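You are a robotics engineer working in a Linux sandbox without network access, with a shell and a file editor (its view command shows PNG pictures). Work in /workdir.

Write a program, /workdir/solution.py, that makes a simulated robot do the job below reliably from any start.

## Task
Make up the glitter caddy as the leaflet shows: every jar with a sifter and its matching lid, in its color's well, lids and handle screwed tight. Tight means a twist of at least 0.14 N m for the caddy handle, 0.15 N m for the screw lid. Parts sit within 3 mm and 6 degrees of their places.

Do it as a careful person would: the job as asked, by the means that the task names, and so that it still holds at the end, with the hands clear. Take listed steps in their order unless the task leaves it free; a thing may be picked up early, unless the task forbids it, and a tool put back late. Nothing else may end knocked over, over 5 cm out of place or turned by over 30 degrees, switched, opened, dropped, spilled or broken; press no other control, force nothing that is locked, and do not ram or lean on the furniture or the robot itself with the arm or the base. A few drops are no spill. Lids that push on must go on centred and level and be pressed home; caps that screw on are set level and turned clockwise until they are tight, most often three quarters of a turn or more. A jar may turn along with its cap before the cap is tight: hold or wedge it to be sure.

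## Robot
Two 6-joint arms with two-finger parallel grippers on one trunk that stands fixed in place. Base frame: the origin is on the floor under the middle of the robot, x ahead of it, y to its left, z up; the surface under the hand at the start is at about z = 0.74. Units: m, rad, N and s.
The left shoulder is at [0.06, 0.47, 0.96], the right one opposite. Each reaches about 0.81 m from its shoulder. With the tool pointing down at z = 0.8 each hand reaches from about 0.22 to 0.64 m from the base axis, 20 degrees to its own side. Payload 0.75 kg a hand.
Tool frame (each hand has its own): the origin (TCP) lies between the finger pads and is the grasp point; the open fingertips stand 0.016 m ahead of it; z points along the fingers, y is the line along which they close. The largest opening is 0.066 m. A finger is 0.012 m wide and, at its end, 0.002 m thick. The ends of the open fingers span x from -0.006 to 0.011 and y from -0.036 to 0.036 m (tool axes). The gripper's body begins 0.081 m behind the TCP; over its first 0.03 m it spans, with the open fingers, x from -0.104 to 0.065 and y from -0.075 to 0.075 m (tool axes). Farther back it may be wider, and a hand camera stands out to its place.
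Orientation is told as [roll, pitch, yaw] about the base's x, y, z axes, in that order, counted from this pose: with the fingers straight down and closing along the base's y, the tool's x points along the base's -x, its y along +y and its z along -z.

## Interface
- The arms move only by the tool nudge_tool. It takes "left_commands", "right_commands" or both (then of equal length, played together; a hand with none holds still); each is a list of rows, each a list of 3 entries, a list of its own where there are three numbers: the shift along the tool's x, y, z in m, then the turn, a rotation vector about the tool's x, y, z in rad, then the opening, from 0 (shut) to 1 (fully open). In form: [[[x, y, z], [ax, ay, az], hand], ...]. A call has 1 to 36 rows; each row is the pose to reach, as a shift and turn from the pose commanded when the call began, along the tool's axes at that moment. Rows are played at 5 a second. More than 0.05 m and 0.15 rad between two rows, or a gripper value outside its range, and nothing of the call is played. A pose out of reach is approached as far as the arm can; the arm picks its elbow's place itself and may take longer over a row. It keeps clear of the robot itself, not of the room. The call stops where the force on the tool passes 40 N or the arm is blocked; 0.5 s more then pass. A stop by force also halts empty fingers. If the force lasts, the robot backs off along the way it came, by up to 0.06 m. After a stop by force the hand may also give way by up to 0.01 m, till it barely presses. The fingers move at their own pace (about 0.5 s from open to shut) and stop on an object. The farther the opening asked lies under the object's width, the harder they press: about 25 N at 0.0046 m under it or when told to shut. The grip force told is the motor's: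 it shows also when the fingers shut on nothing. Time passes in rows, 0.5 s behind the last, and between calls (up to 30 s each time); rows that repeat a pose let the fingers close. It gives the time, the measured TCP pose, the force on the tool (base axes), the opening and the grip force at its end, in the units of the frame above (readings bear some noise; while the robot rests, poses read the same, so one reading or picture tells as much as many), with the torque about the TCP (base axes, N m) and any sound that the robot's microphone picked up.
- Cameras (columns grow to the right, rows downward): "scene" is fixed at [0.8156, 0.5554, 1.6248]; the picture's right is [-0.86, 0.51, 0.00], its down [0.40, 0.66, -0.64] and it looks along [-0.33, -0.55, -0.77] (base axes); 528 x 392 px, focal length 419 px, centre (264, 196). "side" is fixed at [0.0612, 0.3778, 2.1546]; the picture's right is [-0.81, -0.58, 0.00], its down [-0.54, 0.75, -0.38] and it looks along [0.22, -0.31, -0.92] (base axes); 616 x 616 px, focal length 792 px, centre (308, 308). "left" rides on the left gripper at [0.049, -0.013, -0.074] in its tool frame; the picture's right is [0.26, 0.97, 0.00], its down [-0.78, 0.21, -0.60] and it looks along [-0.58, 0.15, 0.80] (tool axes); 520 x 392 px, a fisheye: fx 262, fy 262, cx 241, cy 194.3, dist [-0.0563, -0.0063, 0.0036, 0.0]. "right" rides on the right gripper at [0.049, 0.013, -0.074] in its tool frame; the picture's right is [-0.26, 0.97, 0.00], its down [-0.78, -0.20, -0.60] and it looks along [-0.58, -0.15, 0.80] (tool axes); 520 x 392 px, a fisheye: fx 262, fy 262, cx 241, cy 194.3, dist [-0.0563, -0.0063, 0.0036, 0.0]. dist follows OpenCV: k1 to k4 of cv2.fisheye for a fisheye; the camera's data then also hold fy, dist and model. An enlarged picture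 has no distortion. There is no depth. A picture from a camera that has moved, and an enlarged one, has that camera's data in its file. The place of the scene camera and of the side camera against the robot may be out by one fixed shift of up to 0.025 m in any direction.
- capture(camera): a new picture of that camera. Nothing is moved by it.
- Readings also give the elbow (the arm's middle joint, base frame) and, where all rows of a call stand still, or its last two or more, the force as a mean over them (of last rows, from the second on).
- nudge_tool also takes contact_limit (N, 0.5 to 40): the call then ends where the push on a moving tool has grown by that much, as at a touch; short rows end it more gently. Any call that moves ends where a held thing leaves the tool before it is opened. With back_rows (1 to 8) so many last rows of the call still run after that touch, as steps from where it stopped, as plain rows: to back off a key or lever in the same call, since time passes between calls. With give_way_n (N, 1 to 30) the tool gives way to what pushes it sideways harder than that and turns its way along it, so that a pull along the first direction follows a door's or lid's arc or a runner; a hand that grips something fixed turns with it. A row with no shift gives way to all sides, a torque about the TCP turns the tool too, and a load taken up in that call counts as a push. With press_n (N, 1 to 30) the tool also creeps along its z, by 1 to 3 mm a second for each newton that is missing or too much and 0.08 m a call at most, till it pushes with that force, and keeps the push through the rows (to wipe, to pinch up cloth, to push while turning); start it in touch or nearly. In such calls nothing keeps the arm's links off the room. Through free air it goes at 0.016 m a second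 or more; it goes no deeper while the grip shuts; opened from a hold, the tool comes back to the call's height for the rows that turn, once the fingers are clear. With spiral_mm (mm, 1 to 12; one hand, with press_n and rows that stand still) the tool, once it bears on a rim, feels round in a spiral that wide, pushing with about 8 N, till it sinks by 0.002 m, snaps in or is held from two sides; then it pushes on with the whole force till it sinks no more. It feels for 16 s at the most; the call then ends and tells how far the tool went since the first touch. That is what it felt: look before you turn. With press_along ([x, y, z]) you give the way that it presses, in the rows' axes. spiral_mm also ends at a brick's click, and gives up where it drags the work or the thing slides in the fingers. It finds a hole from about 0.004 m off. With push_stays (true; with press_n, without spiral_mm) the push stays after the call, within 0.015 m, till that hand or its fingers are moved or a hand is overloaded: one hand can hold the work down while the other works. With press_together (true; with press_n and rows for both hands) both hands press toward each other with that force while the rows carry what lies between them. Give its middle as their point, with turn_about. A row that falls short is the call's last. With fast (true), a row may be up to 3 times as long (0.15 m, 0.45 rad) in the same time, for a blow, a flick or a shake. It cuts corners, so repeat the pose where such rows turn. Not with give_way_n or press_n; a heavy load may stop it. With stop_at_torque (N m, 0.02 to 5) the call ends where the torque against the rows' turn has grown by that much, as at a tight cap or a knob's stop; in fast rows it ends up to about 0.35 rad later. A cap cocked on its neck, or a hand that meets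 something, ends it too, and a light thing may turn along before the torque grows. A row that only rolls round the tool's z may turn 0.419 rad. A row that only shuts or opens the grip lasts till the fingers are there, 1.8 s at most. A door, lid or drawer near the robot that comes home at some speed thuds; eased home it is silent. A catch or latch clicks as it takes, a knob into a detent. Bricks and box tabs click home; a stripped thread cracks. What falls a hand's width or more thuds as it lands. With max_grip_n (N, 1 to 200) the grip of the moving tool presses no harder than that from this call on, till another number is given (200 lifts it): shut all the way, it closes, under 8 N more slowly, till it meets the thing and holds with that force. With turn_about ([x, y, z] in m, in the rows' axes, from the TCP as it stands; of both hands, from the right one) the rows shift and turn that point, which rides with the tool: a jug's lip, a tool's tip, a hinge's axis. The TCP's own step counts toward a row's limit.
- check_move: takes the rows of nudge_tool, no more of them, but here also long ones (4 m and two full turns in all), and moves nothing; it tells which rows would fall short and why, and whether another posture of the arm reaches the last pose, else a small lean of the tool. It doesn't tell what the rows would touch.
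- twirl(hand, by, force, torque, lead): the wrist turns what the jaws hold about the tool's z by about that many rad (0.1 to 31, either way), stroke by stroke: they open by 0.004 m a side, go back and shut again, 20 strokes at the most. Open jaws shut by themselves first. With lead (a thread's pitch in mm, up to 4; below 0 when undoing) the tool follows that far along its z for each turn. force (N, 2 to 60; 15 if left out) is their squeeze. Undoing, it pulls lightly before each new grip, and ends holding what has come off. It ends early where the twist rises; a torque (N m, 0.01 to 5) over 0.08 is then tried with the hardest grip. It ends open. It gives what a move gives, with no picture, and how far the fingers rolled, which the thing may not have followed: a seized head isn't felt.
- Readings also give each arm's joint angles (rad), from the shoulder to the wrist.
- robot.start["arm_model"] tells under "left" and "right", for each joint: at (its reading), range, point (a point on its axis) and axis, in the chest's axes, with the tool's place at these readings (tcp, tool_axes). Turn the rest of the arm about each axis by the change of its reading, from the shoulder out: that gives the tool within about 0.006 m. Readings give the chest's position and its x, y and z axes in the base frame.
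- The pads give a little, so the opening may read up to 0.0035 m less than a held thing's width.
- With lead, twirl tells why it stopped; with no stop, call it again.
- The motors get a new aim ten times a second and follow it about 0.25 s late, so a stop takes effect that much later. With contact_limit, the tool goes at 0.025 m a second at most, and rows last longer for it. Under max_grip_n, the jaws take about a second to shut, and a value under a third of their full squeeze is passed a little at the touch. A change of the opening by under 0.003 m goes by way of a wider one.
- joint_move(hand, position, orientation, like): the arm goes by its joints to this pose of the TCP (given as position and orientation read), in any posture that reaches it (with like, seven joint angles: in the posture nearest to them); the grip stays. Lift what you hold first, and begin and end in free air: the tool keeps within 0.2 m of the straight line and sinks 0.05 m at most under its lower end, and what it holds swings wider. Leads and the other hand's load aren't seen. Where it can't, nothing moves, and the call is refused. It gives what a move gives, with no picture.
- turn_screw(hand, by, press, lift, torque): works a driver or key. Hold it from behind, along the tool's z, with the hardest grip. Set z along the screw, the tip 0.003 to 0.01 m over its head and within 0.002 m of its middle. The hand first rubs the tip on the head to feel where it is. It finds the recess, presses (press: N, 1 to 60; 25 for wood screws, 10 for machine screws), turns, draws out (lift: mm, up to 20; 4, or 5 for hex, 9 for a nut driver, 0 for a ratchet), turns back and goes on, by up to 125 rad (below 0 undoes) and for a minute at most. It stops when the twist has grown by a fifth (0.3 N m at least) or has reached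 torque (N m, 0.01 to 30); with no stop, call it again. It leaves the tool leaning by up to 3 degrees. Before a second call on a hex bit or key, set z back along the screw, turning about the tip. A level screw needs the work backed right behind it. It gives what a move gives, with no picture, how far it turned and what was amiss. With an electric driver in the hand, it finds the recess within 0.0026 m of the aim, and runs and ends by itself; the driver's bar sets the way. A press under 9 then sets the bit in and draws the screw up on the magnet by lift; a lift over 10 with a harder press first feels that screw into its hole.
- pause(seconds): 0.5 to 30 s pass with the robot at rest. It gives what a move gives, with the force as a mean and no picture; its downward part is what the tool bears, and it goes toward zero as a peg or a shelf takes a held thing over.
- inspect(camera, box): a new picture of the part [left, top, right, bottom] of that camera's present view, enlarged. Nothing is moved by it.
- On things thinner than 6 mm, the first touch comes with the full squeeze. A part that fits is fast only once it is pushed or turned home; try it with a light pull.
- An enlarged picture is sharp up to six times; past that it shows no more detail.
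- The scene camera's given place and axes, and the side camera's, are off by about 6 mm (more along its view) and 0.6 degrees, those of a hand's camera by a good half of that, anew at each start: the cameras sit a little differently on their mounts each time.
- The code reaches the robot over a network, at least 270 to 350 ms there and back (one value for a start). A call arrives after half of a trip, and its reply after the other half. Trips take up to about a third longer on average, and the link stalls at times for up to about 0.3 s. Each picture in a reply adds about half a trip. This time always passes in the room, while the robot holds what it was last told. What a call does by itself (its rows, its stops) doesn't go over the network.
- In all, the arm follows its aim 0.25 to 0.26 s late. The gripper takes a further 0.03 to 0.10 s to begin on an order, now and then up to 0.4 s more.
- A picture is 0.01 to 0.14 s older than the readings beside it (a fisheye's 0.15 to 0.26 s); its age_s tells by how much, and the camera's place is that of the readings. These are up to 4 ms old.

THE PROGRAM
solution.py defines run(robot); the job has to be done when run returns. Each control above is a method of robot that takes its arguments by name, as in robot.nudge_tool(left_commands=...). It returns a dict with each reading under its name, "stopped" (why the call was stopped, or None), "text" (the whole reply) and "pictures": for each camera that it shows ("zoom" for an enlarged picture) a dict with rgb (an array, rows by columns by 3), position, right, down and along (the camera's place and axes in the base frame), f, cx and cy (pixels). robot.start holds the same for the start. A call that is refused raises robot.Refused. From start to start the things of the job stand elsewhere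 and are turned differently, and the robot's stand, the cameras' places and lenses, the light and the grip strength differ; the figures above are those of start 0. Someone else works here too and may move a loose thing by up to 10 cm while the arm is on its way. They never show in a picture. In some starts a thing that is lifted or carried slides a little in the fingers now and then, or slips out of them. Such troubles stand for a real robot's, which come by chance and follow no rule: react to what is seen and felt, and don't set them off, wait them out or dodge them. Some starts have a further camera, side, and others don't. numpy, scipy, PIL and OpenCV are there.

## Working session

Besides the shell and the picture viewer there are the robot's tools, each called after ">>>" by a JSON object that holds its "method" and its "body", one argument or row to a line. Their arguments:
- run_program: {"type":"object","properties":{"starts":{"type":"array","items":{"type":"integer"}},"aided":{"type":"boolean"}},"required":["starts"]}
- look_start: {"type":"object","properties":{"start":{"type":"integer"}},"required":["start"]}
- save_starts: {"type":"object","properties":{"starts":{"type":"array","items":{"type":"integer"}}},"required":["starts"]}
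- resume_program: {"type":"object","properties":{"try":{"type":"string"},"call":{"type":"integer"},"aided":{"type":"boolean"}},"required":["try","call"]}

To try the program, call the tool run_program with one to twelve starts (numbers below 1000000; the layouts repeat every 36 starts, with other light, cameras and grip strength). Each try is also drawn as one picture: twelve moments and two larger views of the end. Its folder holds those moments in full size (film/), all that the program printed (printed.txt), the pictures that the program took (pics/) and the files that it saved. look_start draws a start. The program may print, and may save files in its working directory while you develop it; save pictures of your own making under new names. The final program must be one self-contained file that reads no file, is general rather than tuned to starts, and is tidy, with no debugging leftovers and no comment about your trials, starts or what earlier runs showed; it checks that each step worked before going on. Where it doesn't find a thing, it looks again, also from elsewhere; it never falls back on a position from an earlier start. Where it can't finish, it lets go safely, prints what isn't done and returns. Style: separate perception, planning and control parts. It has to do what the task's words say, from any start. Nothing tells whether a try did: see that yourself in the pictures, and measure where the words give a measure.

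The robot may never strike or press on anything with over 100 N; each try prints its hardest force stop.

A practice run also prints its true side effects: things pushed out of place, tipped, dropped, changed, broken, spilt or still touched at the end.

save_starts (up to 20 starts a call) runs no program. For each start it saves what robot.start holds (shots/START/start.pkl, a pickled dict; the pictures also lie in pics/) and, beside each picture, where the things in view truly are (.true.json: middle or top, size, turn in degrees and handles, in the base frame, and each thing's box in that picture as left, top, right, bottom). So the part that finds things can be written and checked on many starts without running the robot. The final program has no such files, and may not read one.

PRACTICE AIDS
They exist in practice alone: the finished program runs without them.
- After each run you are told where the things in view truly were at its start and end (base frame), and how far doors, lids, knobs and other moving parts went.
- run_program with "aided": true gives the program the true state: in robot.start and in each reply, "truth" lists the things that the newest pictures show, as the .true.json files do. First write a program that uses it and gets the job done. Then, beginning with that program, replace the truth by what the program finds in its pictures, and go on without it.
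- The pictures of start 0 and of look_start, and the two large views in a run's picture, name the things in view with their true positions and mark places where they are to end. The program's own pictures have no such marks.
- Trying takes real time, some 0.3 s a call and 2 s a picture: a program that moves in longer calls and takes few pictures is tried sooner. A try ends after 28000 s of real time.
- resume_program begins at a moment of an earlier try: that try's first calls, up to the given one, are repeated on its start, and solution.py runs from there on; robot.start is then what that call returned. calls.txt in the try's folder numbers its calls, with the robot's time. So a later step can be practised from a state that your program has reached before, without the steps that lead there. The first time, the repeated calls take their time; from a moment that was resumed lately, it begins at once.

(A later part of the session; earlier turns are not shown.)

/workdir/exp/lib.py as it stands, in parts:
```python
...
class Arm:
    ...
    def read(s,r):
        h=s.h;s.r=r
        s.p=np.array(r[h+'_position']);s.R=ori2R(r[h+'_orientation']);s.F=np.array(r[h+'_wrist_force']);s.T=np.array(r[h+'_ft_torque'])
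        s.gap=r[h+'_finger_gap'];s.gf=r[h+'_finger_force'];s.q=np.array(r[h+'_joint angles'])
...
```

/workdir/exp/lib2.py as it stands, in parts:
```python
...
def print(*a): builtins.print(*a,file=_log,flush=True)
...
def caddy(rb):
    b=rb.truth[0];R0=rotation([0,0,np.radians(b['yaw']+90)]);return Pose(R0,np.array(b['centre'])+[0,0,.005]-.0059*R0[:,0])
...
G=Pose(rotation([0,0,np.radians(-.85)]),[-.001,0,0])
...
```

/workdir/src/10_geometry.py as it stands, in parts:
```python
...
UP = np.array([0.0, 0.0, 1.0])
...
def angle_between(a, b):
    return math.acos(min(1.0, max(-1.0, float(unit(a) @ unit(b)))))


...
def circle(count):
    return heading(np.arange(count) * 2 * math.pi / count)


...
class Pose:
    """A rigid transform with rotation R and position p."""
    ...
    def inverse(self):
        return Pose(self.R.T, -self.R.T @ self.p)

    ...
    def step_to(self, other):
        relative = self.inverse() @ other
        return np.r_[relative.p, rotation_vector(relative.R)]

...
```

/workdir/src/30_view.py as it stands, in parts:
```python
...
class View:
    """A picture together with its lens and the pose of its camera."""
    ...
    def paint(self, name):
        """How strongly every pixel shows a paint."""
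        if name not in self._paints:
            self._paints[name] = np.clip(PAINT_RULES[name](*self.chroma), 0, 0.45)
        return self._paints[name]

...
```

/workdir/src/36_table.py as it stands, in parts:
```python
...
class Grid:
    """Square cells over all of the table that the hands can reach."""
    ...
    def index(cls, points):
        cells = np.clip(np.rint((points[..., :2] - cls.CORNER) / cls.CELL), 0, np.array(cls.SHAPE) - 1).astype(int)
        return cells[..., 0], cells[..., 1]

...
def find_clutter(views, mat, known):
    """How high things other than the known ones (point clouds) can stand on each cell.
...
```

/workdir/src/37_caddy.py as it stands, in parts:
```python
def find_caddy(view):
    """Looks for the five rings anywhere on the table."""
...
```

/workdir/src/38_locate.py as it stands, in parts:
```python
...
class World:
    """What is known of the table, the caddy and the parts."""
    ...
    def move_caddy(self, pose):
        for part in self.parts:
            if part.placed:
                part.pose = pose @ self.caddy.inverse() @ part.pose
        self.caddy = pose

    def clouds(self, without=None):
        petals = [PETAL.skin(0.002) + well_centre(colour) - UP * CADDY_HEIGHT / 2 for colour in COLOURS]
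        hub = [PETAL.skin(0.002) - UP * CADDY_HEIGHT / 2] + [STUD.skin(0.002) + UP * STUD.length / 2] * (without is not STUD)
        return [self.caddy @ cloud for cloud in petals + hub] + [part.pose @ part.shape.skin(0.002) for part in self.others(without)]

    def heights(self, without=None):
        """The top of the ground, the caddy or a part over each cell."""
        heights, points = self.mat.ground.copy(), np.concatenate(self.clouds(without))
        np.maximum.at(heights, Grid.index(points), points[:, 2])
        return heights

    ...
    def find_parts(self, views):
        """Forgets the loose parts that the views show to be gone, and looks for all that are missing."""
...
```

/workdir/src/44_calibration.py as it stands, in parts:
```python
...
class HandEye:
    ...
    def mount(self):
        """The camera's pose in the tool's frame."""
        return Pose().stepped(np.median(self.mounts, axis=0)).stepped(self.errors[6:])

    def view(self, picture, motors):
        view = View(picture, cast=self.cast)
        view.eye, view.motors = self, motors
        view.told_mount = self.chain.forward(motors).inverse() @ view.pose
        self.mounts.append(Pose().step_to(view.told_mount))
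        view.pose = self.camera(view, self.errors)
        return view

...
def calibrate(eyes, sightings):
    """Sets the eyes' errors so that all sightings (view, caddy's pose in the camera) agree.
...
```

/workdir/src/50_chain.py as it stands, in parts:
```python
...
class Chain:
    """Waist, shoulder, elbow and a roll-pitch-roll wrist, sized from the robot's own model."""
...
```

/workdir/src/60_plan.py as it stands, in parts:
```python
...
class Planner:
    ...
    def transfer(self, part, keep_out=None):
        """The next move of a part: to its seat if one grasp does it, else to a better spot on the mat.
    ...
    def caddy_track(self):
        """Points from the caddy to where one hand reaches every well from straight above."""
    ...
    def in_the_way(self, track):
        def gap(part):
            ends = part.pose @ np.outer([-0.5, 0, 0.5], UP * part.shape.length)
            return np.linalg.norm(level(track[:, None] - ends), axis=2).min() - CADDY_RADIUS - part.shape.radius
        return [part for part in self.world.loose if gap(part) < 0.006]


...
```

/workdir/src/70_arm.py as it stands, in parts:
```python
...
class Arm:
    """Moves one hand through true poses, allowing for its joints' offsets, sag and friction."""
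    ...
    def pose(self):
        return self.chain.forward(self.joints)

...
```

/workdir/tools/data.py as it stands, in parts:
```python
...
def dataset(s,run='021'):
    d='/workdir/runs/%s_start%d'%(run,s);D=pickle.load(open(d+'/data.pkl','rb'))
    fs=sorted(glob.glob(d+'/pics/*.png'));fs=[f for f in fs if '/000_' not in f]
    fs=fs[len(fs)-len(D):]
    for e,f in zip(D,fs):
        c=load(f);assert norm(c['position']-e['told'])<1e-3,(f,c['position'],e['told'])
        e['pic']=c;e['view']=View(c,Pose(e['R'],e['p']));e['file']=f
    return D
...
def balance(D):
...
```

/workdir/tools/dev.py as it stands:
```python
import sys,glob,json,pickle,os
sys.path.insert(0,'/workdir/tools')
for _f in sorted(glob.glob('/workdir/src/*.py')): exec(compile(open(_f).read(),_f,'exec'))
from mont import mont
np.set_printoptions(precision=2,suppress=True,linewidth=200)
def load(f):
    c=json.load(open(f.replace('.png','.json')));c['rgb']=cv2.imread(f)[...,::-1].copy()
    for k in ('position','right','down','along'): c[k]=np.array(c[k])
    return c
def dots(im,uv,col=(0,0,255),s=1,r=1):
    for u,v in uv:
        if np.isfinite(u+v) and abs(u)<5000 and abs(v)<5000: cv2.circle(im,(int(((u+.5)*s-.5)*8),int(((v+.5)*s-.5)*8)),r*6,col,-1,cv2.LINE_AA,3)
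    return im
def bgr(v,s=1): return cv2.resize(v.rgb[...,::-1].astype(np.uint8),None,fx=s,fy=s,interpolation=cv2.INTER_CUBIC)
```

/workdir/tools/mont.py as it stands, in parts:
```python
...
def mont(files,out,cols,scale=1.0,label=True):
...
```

View /workdir/view/a.png

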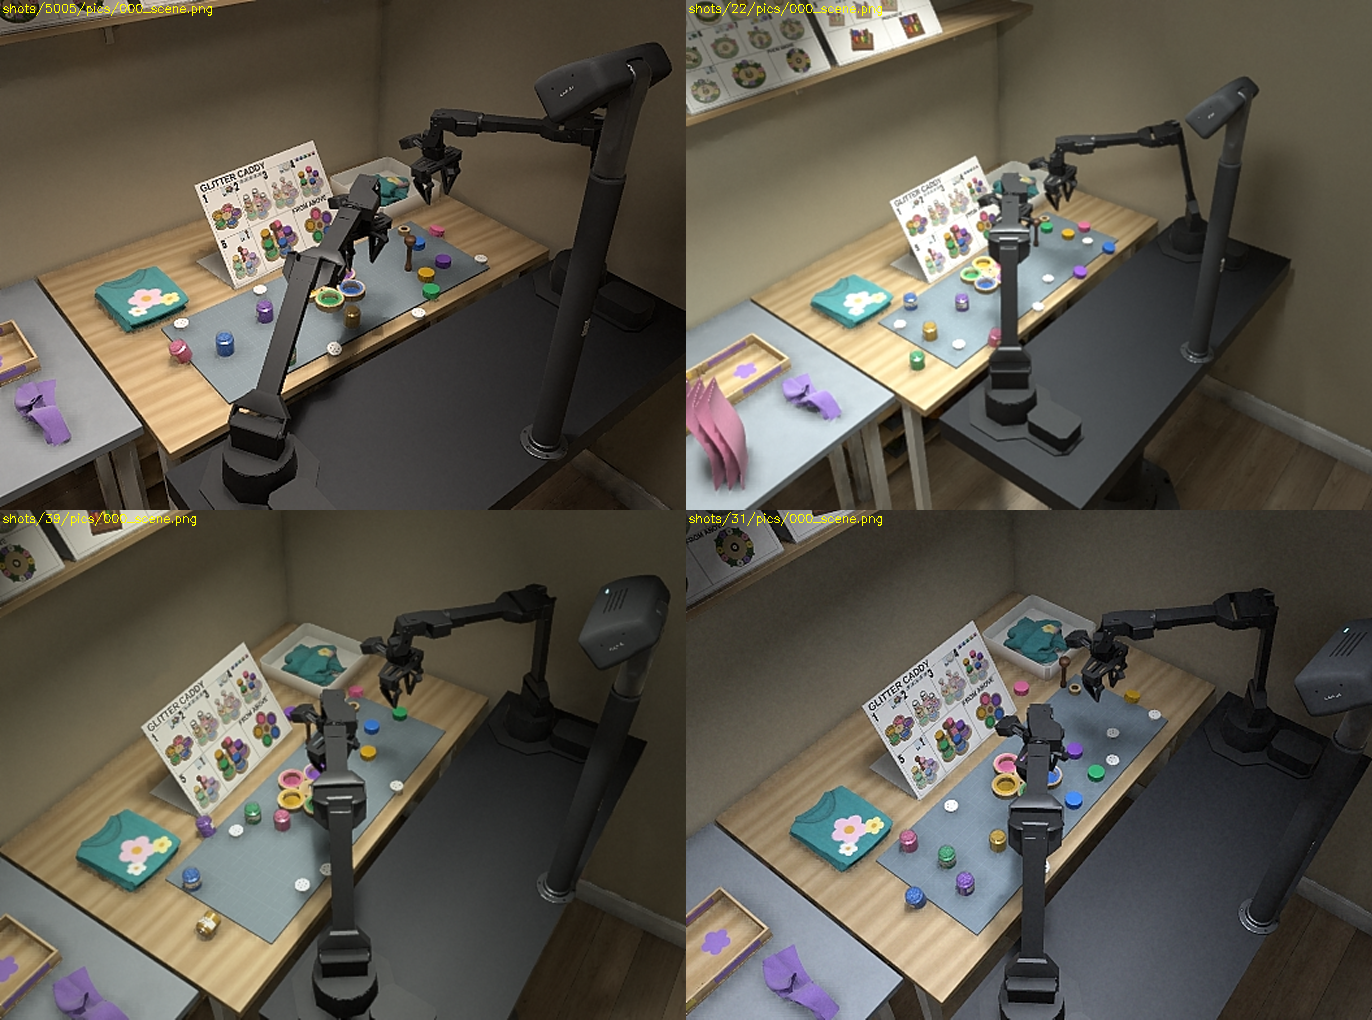

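```bash
cd /workdir && head -c 2500 runs/021_start0/log.txt; ls runs/021_start0/pics | head -40 | tr '\n' ' '; cat > tools/t2.py <<'EOF'
exec(open('/workdir/tools/data.py').read())
import importlib
old={}
for _f in sorted(glob.glob('/workdir/exp/src_old/*.py')): exec(compile(open(_f).read(),_f,'exec'),old)
for s in (0,4,7,13,18,23):
    fs=[f for f in sorted(glob.glob('runs/021_start%d/pics/*.png'%s)) if '/000_' not in f][:12]
    E=[];sup=[]
    for f in fs:
        c=load(f);v=View(c);t=time.time();F=find_caddy(v);dt=time.time()-t
        ov=old['View'](c);o=old['ring_outline']();G=old['fit_outline'](ov,lambda e:o,old['find_caddy'](ov,.77),[.012,.008,.005,.003,.002,.0015,.0015])
        E.append(Pose(G.pose.R,G.pose.p).step_to(F.pose)*[1e3,1e3,1e3,57,57,57]);sup.append((F.support,F.visible))
    print(s,np.mean(E,0),np.std(E,0),np.abs(E).max(0),np.min(sup,0),np.max(sup,0))
EOF
python tools/t2.py
```

```text
 #1 joint r 0  t1 [ 420.6 -354.5 1030.7] F [-7. -2. -3.] T [ 0.04 -0.2  -0.01] gap 66.0/0  
 #2 nudge r 6  t3 [ 360.8 -470.4  997.2] F [ 7. -0.  1.] T [-0.04  0.22  0.  ] gap 66.0/0  
 #3 joint l 0  t4 [ 284.5   49.7 1053.7] F [ 0. -2.  3.] T [-0.04  0.02  0.  ] gap 66.0/0  
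32 [0.56 0.14 0.11 0.04 0.05 0.31 0.5  0.55 0.77 0.07 0.18 0.23]
 #4 nudge l 13  t7 [324.7 -74.7 947.3] F [ 1. -1.  2.] T [0.13 0.09 0.17] gap 66.0/0  
sup 0.9083333333333333 1.0
 #6 nudge l 14  t12 [476.1  31.4 936.2] F [-8.  6. -1.] T [ 0.04 -0.07  0.01] gap 66.0/0  
sup 0.9708333333333333 1.0
 #8 nudge l 11  t15 [390.2 114.6 931.3] F [ 8. -4. -3.] T [-0.1   0.05 -0.19] gap 66.0/0  
sup 0.9208333333333333 1.0
 #10 nudge l 16  t20 [334.5 113.3 890.5] F [-5.  6.  0.] T [-0.17 -0.13  0.06] gap 66.0/0  
 #11 nudge l 13  t23 [397.5  89.7 962.1] F [-4.  7. -0.] T [-0.19  0.01 -0.09] gap 66.0/0  
sup 0.9833333333333333 1.0
 #13 nudge l 8  t26 [ 522.6   88.7 1001.6] F [-12.   9.  -4.] T [-0.08 -0.23  0.01] gap 66.0/0  
sup 1.0 1.0
 #15 nudge l 6  t29 [474.5 143.2 949.3] F [ 8. -6. -2.] T [ 0.09  0.11 -0.08] gap 66.0/0  
sup 0.9708333333333333 1.0
 #17 nudge l 18  t34 [409.7 410.8 991.9] F [ 6. -1.  0.] T [-0.08 -0.14  0.02] gap 66.0/0  
 #18 nudge l 7  t36 [360.6 469.7 997.4] F [7. 0. 0.] T [-0.07 -0.19  0.01] gap 66.0/0  
45 [0.57 0.12 0.09 0.04 0.06 0.31 0.43 0.54 0.67 0.06 0.18 0.23]
 #19 nudge r 16  t40 [ 503.5 -250.7  950.9] F [-7. -2. -0.] T [-0.13  0.12  0.12] gap 66.0/0  
sup 0.9041666666666667 1.0
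 #21 nudge r 12  t44 [487.9 -72.4 871.8] F [-7. -8.  1.] T [-0.03  0.04 -0.07] gap 66.0/0  
sup 0.9391304347826087 0.9583333333333334
 #23 nudge r 7  t47 [ 385.7 -174.5  958.7] F [ 4.  6. -0.] T [-0.17  0.06 -0.21] gap 66.0/0  
sup 0.925 1.0
 #25 nudge r 16  t51 [ 303.9 -188.7  894.5] F [ 6.  5. -1.] T [ 0.   -0.04  0.03] gap 66.0/0  
 #26 nudge r 13  t55 [ 374.3 -196.5  940.7] F [ 6.  2. -3.] T [ 0.07 -0.01  0.2 ] gap 66.0/0  
sup 0.9166666666666666 1.0
 #28 nudge r 15  t59 [ 423.7  -28.6 1017.5] F [ -8. -10.  -4.] T [ 0.25 -0.09  0.02] gap 66.0/0  
sup 1.0 1.0
 #30 nudge r 7  t62 [470.8 -17.6 865. ] F [-6. -8.  2.] T [-0.16  0.1  -0.1 ] gap 66.0/0  
sup 0.8903508771929824 0.95
 #32 nudge r 19  t67 [ 360.6 -468.2  996.1] F [8. 0. 3.] T [-0.07  0.2   0.01] gap 66.0/0  
cal 0.6913056373596191 [4.94 7.12 0.59 0.   0.   0.72]
[ 0.26 -0.46 -0.4   0.26 -0.39  0.03]
[ 0.24  0.21  0.11  0.05 -0.17  0.1 ]
[-0.19 -0.11  0.01 -0.06 -0.1   0.19]
[ 0.09  0.18 -0.09  0.15 -0.31  0.05]
[-0.22 -0.35  0.2000_left.json 000_left.png 000_right.json 000_right.png 000_scene.json 000_scene.png 000_side.json 000_side.png 006_zoom.json 006_zoom.png 008_zoom.json 008_zoom.png 011_zoom.json 011_zoom.png 015_zoom.json 015_zoom.png 017_zoom.json 017_zoom.png 020_zoom.json 020_zoom.png 026_zoom.json 026_zoom.png 028_zoom.json 028_zoom.png 031_zoom.json 031_zoom.png 035_zoom.json 035_zoom.png 037_zoom.json 037_zoom.png 040_zoom.json 040_zoom.png 044_zoom.json 044_zoom.png 047_zoom.json 047_zoom.png 049_zoom.json 049_zoom.png 050_left.json 050_left.png 0 [ 0.26 -0.12 -0.54 -0.01  0.02 -0.  ] [0.17 0.37 0.11 0.09 0.06 0.02] [0.53 0.77 0.69 0.2  0.16 0.03] [0.78 0.95] [0.82 1.  ]
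4 [-0.25  0.12 -0.44 -0.03 -0.09  0.02] [0.2  0.36 0.06 0.08 0.04 0.02] [0.57 0.57 0.51 0.17 0.15 0.05] [0.77 0.96] [0.82 1.  ]
7 [ 0.22 -0.09 -0.46 -0.    0.03 -0.  ] [0.16 0.32 0.08 0.1  0.07 0.02] [0.49 0.6  0.61 0.23 0.19 0.05] [0.81 0.95] [0.83 1.  ]
13 [ 0.24 -0.11 -0.53 -0.    0.05 -0.  ] [0.16 0.35 0.09 0.12 0.06 0.02] [0.5  0.69 0.68 0.25 0.13 0.04] [0.82 0.93] [0.85 1.  ]
18 [ 0.29 -0.03 -0.47 -0.03  0.05 -0.01] [0.21 0.3  0.09 0.08 0.05 0.01] [0.65 0.5  0.59 0.2  0.13 0.02] [0.8  0.96] [0.82 1.  ]
23 [ 0.28 -0.06 -0.62 -0.05  0.06 -0.01] [0.19 0.36 0.09 0.16 0.09 0.02] [0.59 0.59 0.76 0.41 0.3  0.04] [0.81 0.94] [0.84 1.  ]
```

```bash
cd /workdir && cat > tools/t3.py <<'EOF'
exec(open('/workdir/tools/data.py').read())
old={}
for _f in sorted(glob.glob('/workdir/exp/src_old/*.py')): exec(compile(open(_f).read(),_f,'exec'),old)
class RB: pass
for s in (0,4,7,13,18,23):
    rb=RB();rb.start=pickle.load(open('shots/%d/start.pkl'%s,'rb'))
    fs=[f for f in sorted(glob.glob('runs/021_start%d/pics/*.png'%s)) if '/000_' not in f][:12]
    for mode in ('old','new'):
        A=[Arm(rb,'left'),Arm(rb,'right')];S=[]
        for i,f in enumerate(fs):
            a=A[i//6];c=load(f);m=a.chain.inverse(View(c).pose@a.eye.mount.inverse());v=a.eye.view(c,m)
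            if mode=='new': P=find_caddy(v).pose
            else:
                ov=old['View'](c);o=old['ring_outline']();G=old['fit_outline'](ov,lambda e:o,old['find_caddy'](ov,.77),[.012,.008,.005,.003,.002,.0015,.0015]);P=Pose(G.pose.R,G.pose.p)
            S.append((v,v.pose.inverse()@P))
        t=time.time();C,miss=calibrate([a.eye for a in A],S)
        print(s,mode,C.p*1000,'rms %.2f max %.2f'%(np.sqrt(np.mean(np.square(miss)))*1000,max(miss)*1000),*[a.eye.errors[:9]*np.r_[[57.3]*6,[1000]*3] for a in A])
EOF
python tools/t3.py
```

```text
0 old [534.97 -42.89 770.66] rms 0.34 max 0.63 [ 0.39  0.05 -0.23  1.3   1.13  2.03  0.14  3.79 -0.63] [-0.31 -0.1  -0.06  3.11 -1.8  -1.39  1.12 -0.86 -1.54]
0 new [534.8  -42.8  771.03] rms 0.35 max 0.59 [ 0.39  0.03 -0.23  1.3   1.15  2.01  0.2   3.92 -1.71] [-0.3  -0.13 -0.05  3.11 -1.79 -1.39  1.07 -0.9  -2.27]
4 old [ 511.76 -113.65  769.62] rms 0.24 max 0.38 [ 0.51 -0.16  0.39  0.26 -0.06  0.44 -1.97 -2.32  0.87] [ 0.18  0.08 -0.06  1.23 -1.71 -3.38 -2.23  0.65  4.34]
4 new [ 512.14 -113.72  770.12] rms 0.25 max 0.40 [ 0.53 -0.21  0.39  0.27 -0.07  0.44 -1.92 -2.42  0.34] [ 0.15  0.02 -0.06  1.23 -1.7  -3.4  -2.2   0.58  3.75]
7 old [532.44 -47.05 770.46] rms 0.36 max 0.58 [-0.23  0.25 -0.32  1.82  0.4   1.05 -0.59  3.65  4.54] [ 0.06 -0.05 -0.25  1.11 -0.99 -3.88  1.25 -0.25  3.11]
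7 new [532.37 -47.06 771.05] rms 0.38 max 0.62 [-0.23  0.17 -0.28  1.82  0.4   1.08 -0.39  3.53  3.8 ] [ 0.06 -0.1  -0.24  1.12 -0.97 -3.88  1.25 -0.23  2.4 ]
13 old [527.5  -47.05 769.31] rms 0.46 max 1.31 [ 0.61 -0.16  0.37 -0.5   0.53  3.13 -0.43  0.13  0.03] [  0.07   0.12  -0.31   1.01   0.28  -2.72  -1.66  -2.1  -10.84]
13 new [527.43 -46.96 770.29] rms 0.47 max 1.32 [ 0.62 -0.3   0.43 -0.51  0.53  3.17 -0.18  0.03 -0.83] [  0.08   0.02  -0.29   1.02   0.3   -2.69  -1.64  -2.12 -11.6 ]
18 old [497.   -68.69 770.33] rms 0.43 max 0.66 [ 0.39 -0.08 -0.05 -3.07 -1.03 -1.56  0.13 -0.63  3.48] [ 0.22  0.36 -0.36 -2.71  2.74 -4.   -1.05 -0.18 -3.11]
18 new [496.98 -68.55 770.85] rms 0.43 max 0.56 [ 0.39 -0.09 -0.07 -3.06 -1.01 -1.55  0.23 -0.48  2.5 ] [ 0.23  0.32 -0.37 -2.72  2.75 -4.   -1.2  -0.22 -3.85]
23 old [528.1  -47.68 769.88] rms 0.23 max 0.36 [ 0.48 -0.03 -0.35 -0.83  2.28 -2.66 -0.43  0.47 -0.72] [ 0.87  0.11  0.03 -1.8  -0.09 -0.71 -0.22 -0.28 -2.88]
23 new [528.04 -47.47 771.25] rms 0.30 max 0.57 [ 0.48 -0.16 -0.32 -0.82  2.32 -2.64 -0.4   0.4  -1.87] [ 0.89 -0.05  0.06 -1.79 -0.07 -0.66 -0.09 -0.36 -3.68]
```

```bash
cd /workdir && cat >> tools/data.py <<'EOF'
def worldmap(W,extra=()):
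    H=W.heights();im=np.zeros(Grid.SHAPE+(3,),np.uint8);im[:]=(120,170,200);im[W.mat.margin>0]=(150,140,130)
    m=W.clutter>0;im[m]=cv2.applyColorMap(np.uint8(np.clip((W.clutter-.745)/.2,0,1)*255),cv2.COLORMAP_JET)[m]
    im[H>.75]=(255,255,255);im=cv2.resize(im,None,fx=1.5,fy=1.5,interpolation=cv2.INTER_NEAREST);im=im[::-1,::-1].copy()
    def px(p): i,j=Grid.index(np.array(p));return (int((479-j)*1.5),int((269-i)*1.5))
    for p in W.parts:
        if p.pose: cv2.putText(im,p.paint[:2]+p.shape.name[0].upper(),tuple(np.add(px(p.pose.p),(-11,4))),0,.38,(0,0,0))
    for p in extra: cv2.circle(im,px(p),2,(0,0,255),-1)
    return im
EOF
cat > tools/t4.py <<'EOF'
exec(open('/workdir/tools/data.py').read())
ims=[]
for s in (0,4,7,13,18,23):
    D=dataset(s);balance(D);S=[e['view'] for e in D if e['tag']=='survey'];st=pickle.load(open('shots/%d/start.pkl'%s,'rb'))
    W=World();t=time.time();W.mat=Mat(S);F=max((find_caddy(v) for v in S),key=lambda f:f.support*f.visible);W.caddy=F.pose;t1=time.time()
    W.find_parts(S);t2=time.time();W.clutter=find_clutter(S,W.mat,W.clouds());t3=time.time()
    P=Planner(W,{k:Chain(st['arm_model'][k],np.round(st['chest position'],3)) for k in ('left','right')});track=P.caddy_track();t4=time.time()
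    print(s,'times %.1f %.1f %.1f %.1f'%(t1-t,t2-t1,t3-t2,t4-t3),'missing',[str(p) for p in W.parts if not p.pose],'track',track[0]*1000,track[-1]*1000,[str(p) for p in P.in_the_way(track)])
    ims.append(worldmap(W,track));
    for p in W.parts: p.views=[]
    pickle.dump((W.caddy,W.mat,W.clutter,[p.pose for p in W.parts]),open('/tmp/w%d.pkl'%s,'wb'))
mont(ims,'view/a.png',2)
EOF
python tools/t4.py
```

```text
0 times 1.5 14.3 0.8 0.2 missing [] track [534.94 -43.28 769.15] [ 420.   -120.    769.15] ['blue lid', 'white sifter']
4 times 1.4 14.1 0.9 0.3 missing ['white sifter'] track [ 511.87 -113.66  768.51] [390.   -90.   768.51] []
7 times 1.4 13.2 0.8 0.2 missing [] track [532.06 -46.11 769.93] [ 420.   -120.    769.93] ['gold lid']
13 times 1.5 13.0 0.8 0.2 missing [] track [527.27 -46.45 768.45] [ 414.   -114.    768.45] ['white sifter', 'white sifter']
18 times 1.5 12.3 0.9 0.3 missing [] track [496.93 -68.19 769.53] [378.   -78.   769.53] ['purple jar']
23 times 1.4 11.4 0.8 0.2 missing [] track [528.1  -47.28 768.66] [ 414.   -114.    768.66] ['green lid', 'white sifter']
```

View /workdir/view/a.png

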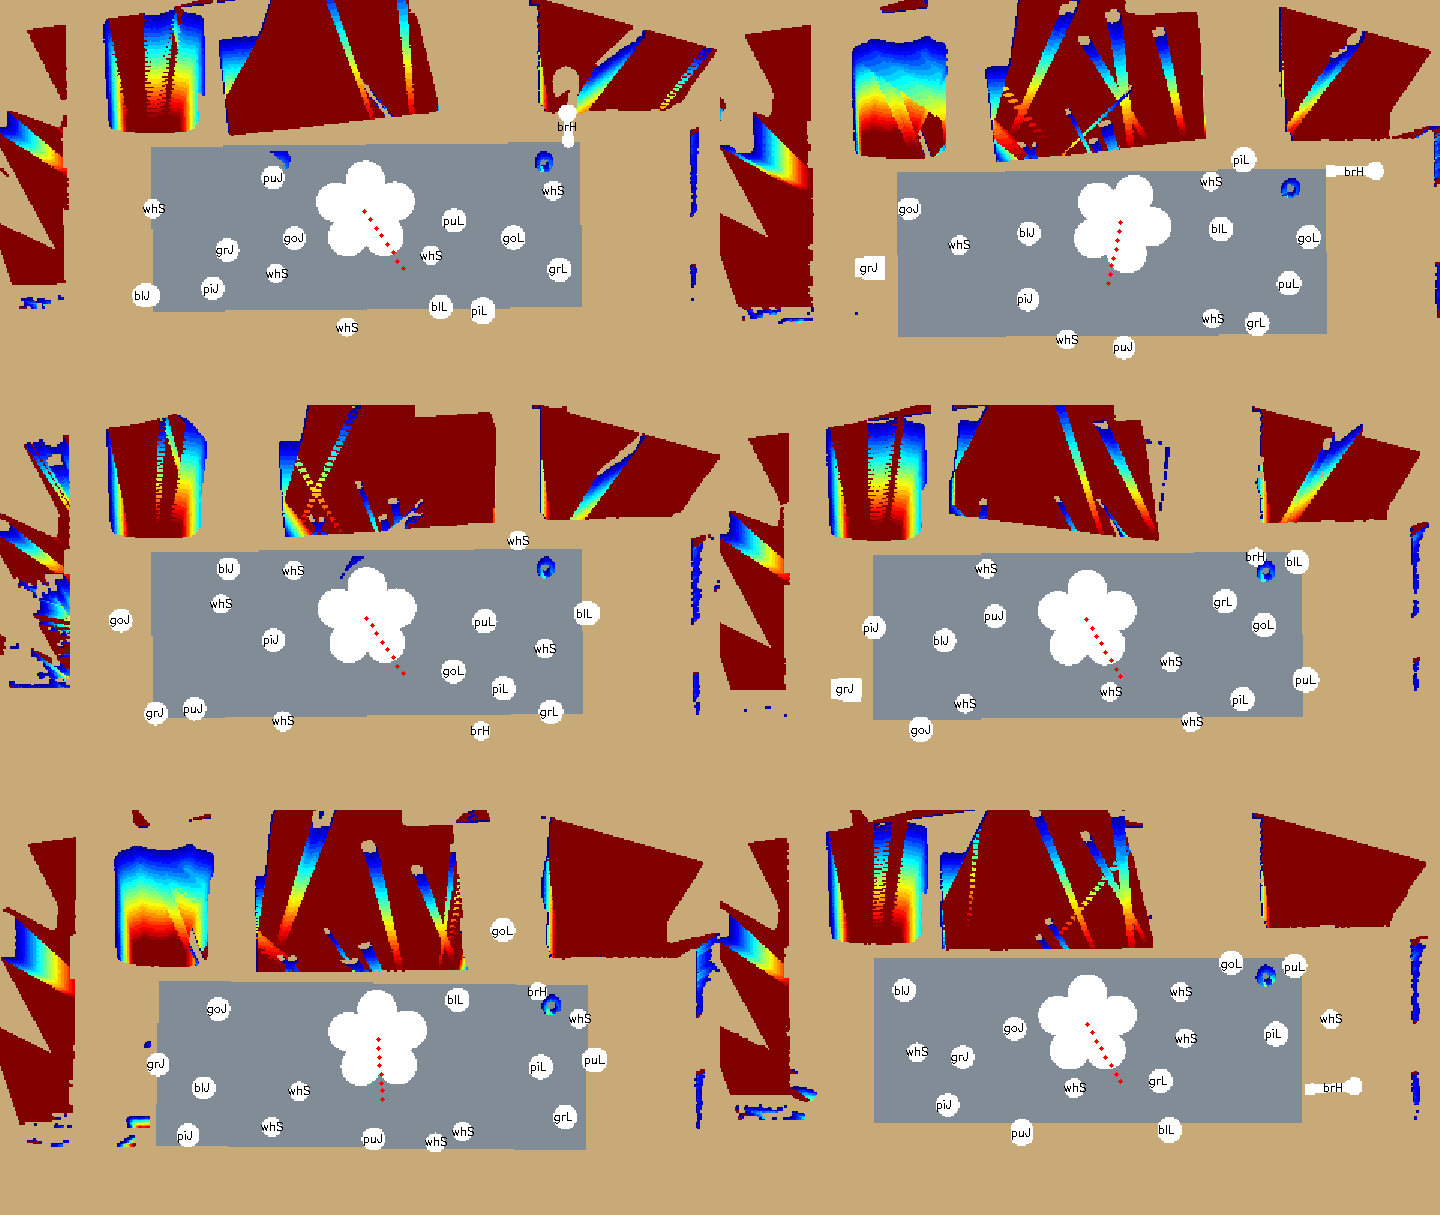

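```bash
cd /workdir && cat > tools/t5.py <<'EOF'
exec(open('/workdir/tools/data.py').read())
for s in map(int,sys.argv[1:]):
    st=pickle.load(open('shots/%d/start.pkl'%s,'rb'));W=World();W.caddy,W.mat,W.clutter,ps=pickle.load(open('/tmp/w%d.pkl'%s,'rb'))
    for p,q in zip(W.parts,ps): p.pose=q
    P=Planner(W,{k:Chain(st['arm_model'][k],np.round(st['chest position'],3)) for k in ('left','right')});track=P.caddy_track()
    def show(p,T,t): return ' | %s c%.1f sl%.0f%s %.1fs'%(T.side[0],T.cost,np.degrees(T.slant),'' if T.seats else ' ->%s'%np.round(T.goal.p[:2],2),time.time()-t) if T else ' NONE'
    print('==',s)
    for p in P.in_the_way(track):
        t=time.time();T=P.transfer(p,track);print('clear',p,show(p,T,t));p.pose=T.goal
    W.move_caddy(Pose(W.caddy.R,track[-1]))
    for p in [*W.jars.values(),*W.sifters.values(),*W.lids.values(),W.handle]:
        if not p.pose: continue
        o='%s %s t%.0f'%(p,np.round(p.pose.p[:2],2),np.degrees(angle_between(p.pose.z,UP)))
        for k in range(4):
            t=time.time();T=P.transfer(p);o+=show(p,T,t)
            if not T: break
            p.pose=T.goal
            if T.seats: p.placed=True;break
        if k or not T or T.cost>1.5: print(o)
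EOF
python tools/t5.py 0 4 7 13 18 23
```

```text
== 0
clear blue lid  | r c1.6 sl0 ->[ 0.42 -0.28] 0.2s
clear white sifter  | r c1.7 sl0 ->[ 0.56 -0.29] 0.2s
pink jar [0.38 0.26] t0 | l c2.1 sl0 ->[0.37 0.04] 0.2s | r c0.1 sl10 0.1s
purple jar [0.6  0.14] t0 | l c2.5 sl20 ->[0.37 0.04] 0.1s | r c0.1 sl10 0.1s
white sifter [0.54 0.38] t0 | l c2.3 sl0 ->[0.37 0.04] 0.2s | r c2.3 sl20 0.1s
white sifter [ 0.3  -0.01] t0 | r c2.3 sl20 0.1s
white sifter [0.41 0.14] t0 | l c2.0 sl0 ->[0.37 0.03] 0.2s | r c3.0 sl10 0.1s
white sifter [ 0.56 -0.29] t0 | r c2.4 sl20 0.1s
brown handle [ 0.71 -0.45] t38 | r c9.7 sl80 ->[ 0.57 -0.44] 0.3s | r c2.7 sl-38 ->[ 0.57 -0.44] 0.2s | r c0.0 sl0 0.1s
== 4
green jar [0.42 0.39] t88 | l c5.6 sl-80 ->[0.32 0.06] 0.9s | l c3.1 sl-38 ->[0.32 0.06] 0.2s | r c0.1 sl10 0.1s
white sifter [ 0.32 -0.3 ] t0 | r c2.5 sl20 0.1s
white sifter [0.47 0.21] t0 | l c2.1 sl0 ->[0.32 0.06] 0.2s | r c2.4 sl20 0.1s
white sifter [ 0.28 -0.01] t27 | r c1.9 sl0 ->[ 0.32 -0.23] 0.4s | r c2.9 sl10 0.1s
pink lid [ 0.64 -0.36] t12 | r c1.8 sl20 ->[ 0.58 -0.36] 0.2s | r c0.0 sl0 0.1s
brown handle [ 0.62 -0.58] t87 | r c7.2 sl-80 ->[ 0.52 -0.5 ] 1.0s | r c2.7 sl-38 ->[ 0.46 -0.5 ] 0.3s | r c0.0 sl0 0.1s
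== 7
clear gold lid  | r c1.7 sl0 ->[ 0.55 -0.36] 0.2s
pink jar [0.49 0.14] t0 | l c2.0 sl0 ->[0.36 0.03] 0.2s | r c0.1 sl10 0.1s
purple jar [0.35 0.3 ] t0 | l c2.1 sl0 ->[0.36 0.03] 0.2s | r c0.1 sl10 0.1s
white sifter [0.56 0.25] t0 | l c2.1 sl0 ->[0.36 0.03] 0.2s | r c2.9 sl10 0.1s
white sifter [ 0.47 -0.4 ] t0 | r c1.5 sl0 ->[ 0.47 -0.4 ] 0.4s | r c1.5 sl0 ->[ 0.47 -0.4 ] 0.4s | r c1.5 sl0 ->[ 0.47 -0.4 ] 0.4s | r c1.5 sl0 ->[ 0.47 -0.4 ] 0.4s
white sifter [ 0.69 -0.35] t0 | r c2.1 sl30 0.0s
white sifter [0.63 0.1 ] t0 | l c2.9 sl30 ->[0.36 0.03] 0.1s | r c3.0 sl10 0.1s
white sifter [0.33 0.12] t13 | r c2.6 sl20 0.1s
== 13
clear white sifter  | r c1.6 sl0 ->[ 0.46 -0.27] 0.2s
clear white sifter  | r c1.7 sl0 ->[ 0.53 -0.23] 0.2s
pink jar [0.51 0.38] t0 | l c2.2 sl0 ->[0.36 0.04] 0.2s | r c0.1 sl10 0.1s
green jar [0.39 0.44] t84 | l c5.6 sl-55 ->[0.36 0.04] 1.1s | r c0.1 sl10 0.1s
purple jar [0.54 0.14] t0 | l c2.2 sl10 ->[0.36 0.04] 0.2s | r c0.1 sl10 0.1s
white sifter [0.36 0.2 ] t0 | l c2.0 sl0 ->[0.36 0.04] 0.2s | r c2.9 sl10 0.1s
white sifter [ 0.33 -0.26] t24 | r c1.8 sl-10 ->[ 0.36 -0.27] 0.3s | r c1.5 sl0 ->[ 0.36 -0.27] 0.4s | r c1.5 sl0 ->[ 0.36 -0.27] 0.4s | r c1.5 sl0 ->[ 0.36 -0.27] 0.4s
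white sifter [0.63 0.16] t0 | l c2.7 sl20 ->[0.36 0.04] 0.2s | r c3.0 sl10 0.1s
white sifter [ 0.53 -0.23] t0 | r c2.4 sl20 0.1s
brown handle [ 0.65 -0.38] t0 | r c1.8 sl10 ->[ 0.57 -0.34] 0.3s | r c0.0 sl0 0.1s
== 18
clear purple jar  | r c1.7 sl0 ->[ 0.4  -0.24] 0.2s
white sifter [ 0.29 -0.18] t0 | r c2.9 sl10 0.1s
white sifter [ 0.32 -0.24] t0 | r c2.5 sl20 0.1s
white sifter [ 0.54 -0.47] t0 | r c2.9 sl10 0.1s
white sifter [0.32 0.14] t0 | r c2.5 sl30 ->[ 0.5  -0.18] 0.3s | r c2.9 sl-10 0.1s
white sifter [0.4  0.09] t0 | r c2.3 sl20 ->[ 0.5  -0.18] 0.3s | r c2.9 sl-10 0.1s
gold lid [ 0.72 -0.32] t0 | r c7.0 sl30 ->[ 0.57 -0.32] 0.8s | r c0.1 sl0 0.1s
blue lid [ 0.58 -0.23] t0 | r c2.2 sl0 0.1s
== 23
clear green lid  | r c1.6 sl0 ->[ 0.4  -0.27] 0.2s
clear white sifter  | r c1.9 sl0 ->[ 0.47 -0.32] 0.2s
pink jar [0.37 0.23] t0 | l c2.2 sl0 ->[0.39 0.05] 0.3s | r c0.3 sl20 0.1s
white sifter [ 0.5  -0.24] t0 | r c2.9 sl10 0.1s
white sifter [ 0.54 -0.53] t0 | r c1.7 sl0 ->[ 0.43 -0.42] 0.3s | r c1.5 sl0 ->[ 0.43 -0.42] 0.4s | r c1.5 sl0 ->[ 0.43 -0.42] 0.3s | r c1.5 sl0 ->[ 0.43 -0.42] 0.4s
white sifter [ 0.47 -0.32] t0 | r c3.0 sl-10 0.1s
white sifter [0.47 0.29] t0 | l c2.2 sl0 ->[0.36 0.04] 0.2s | r c2.4 sl20 0.1s
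gold lid [ 0.65 -0.33] t0 | r c1.8 sl10 ->[ 0.57 -0.34] 0.3s | r c0.0 sl0 0.1s
brown handle [ 0.4  -0.54] t85 | r c2.8 sl-46 ->[ 0.36 -0.38] 0.3s | r c0.0 sl0 0.1s
```

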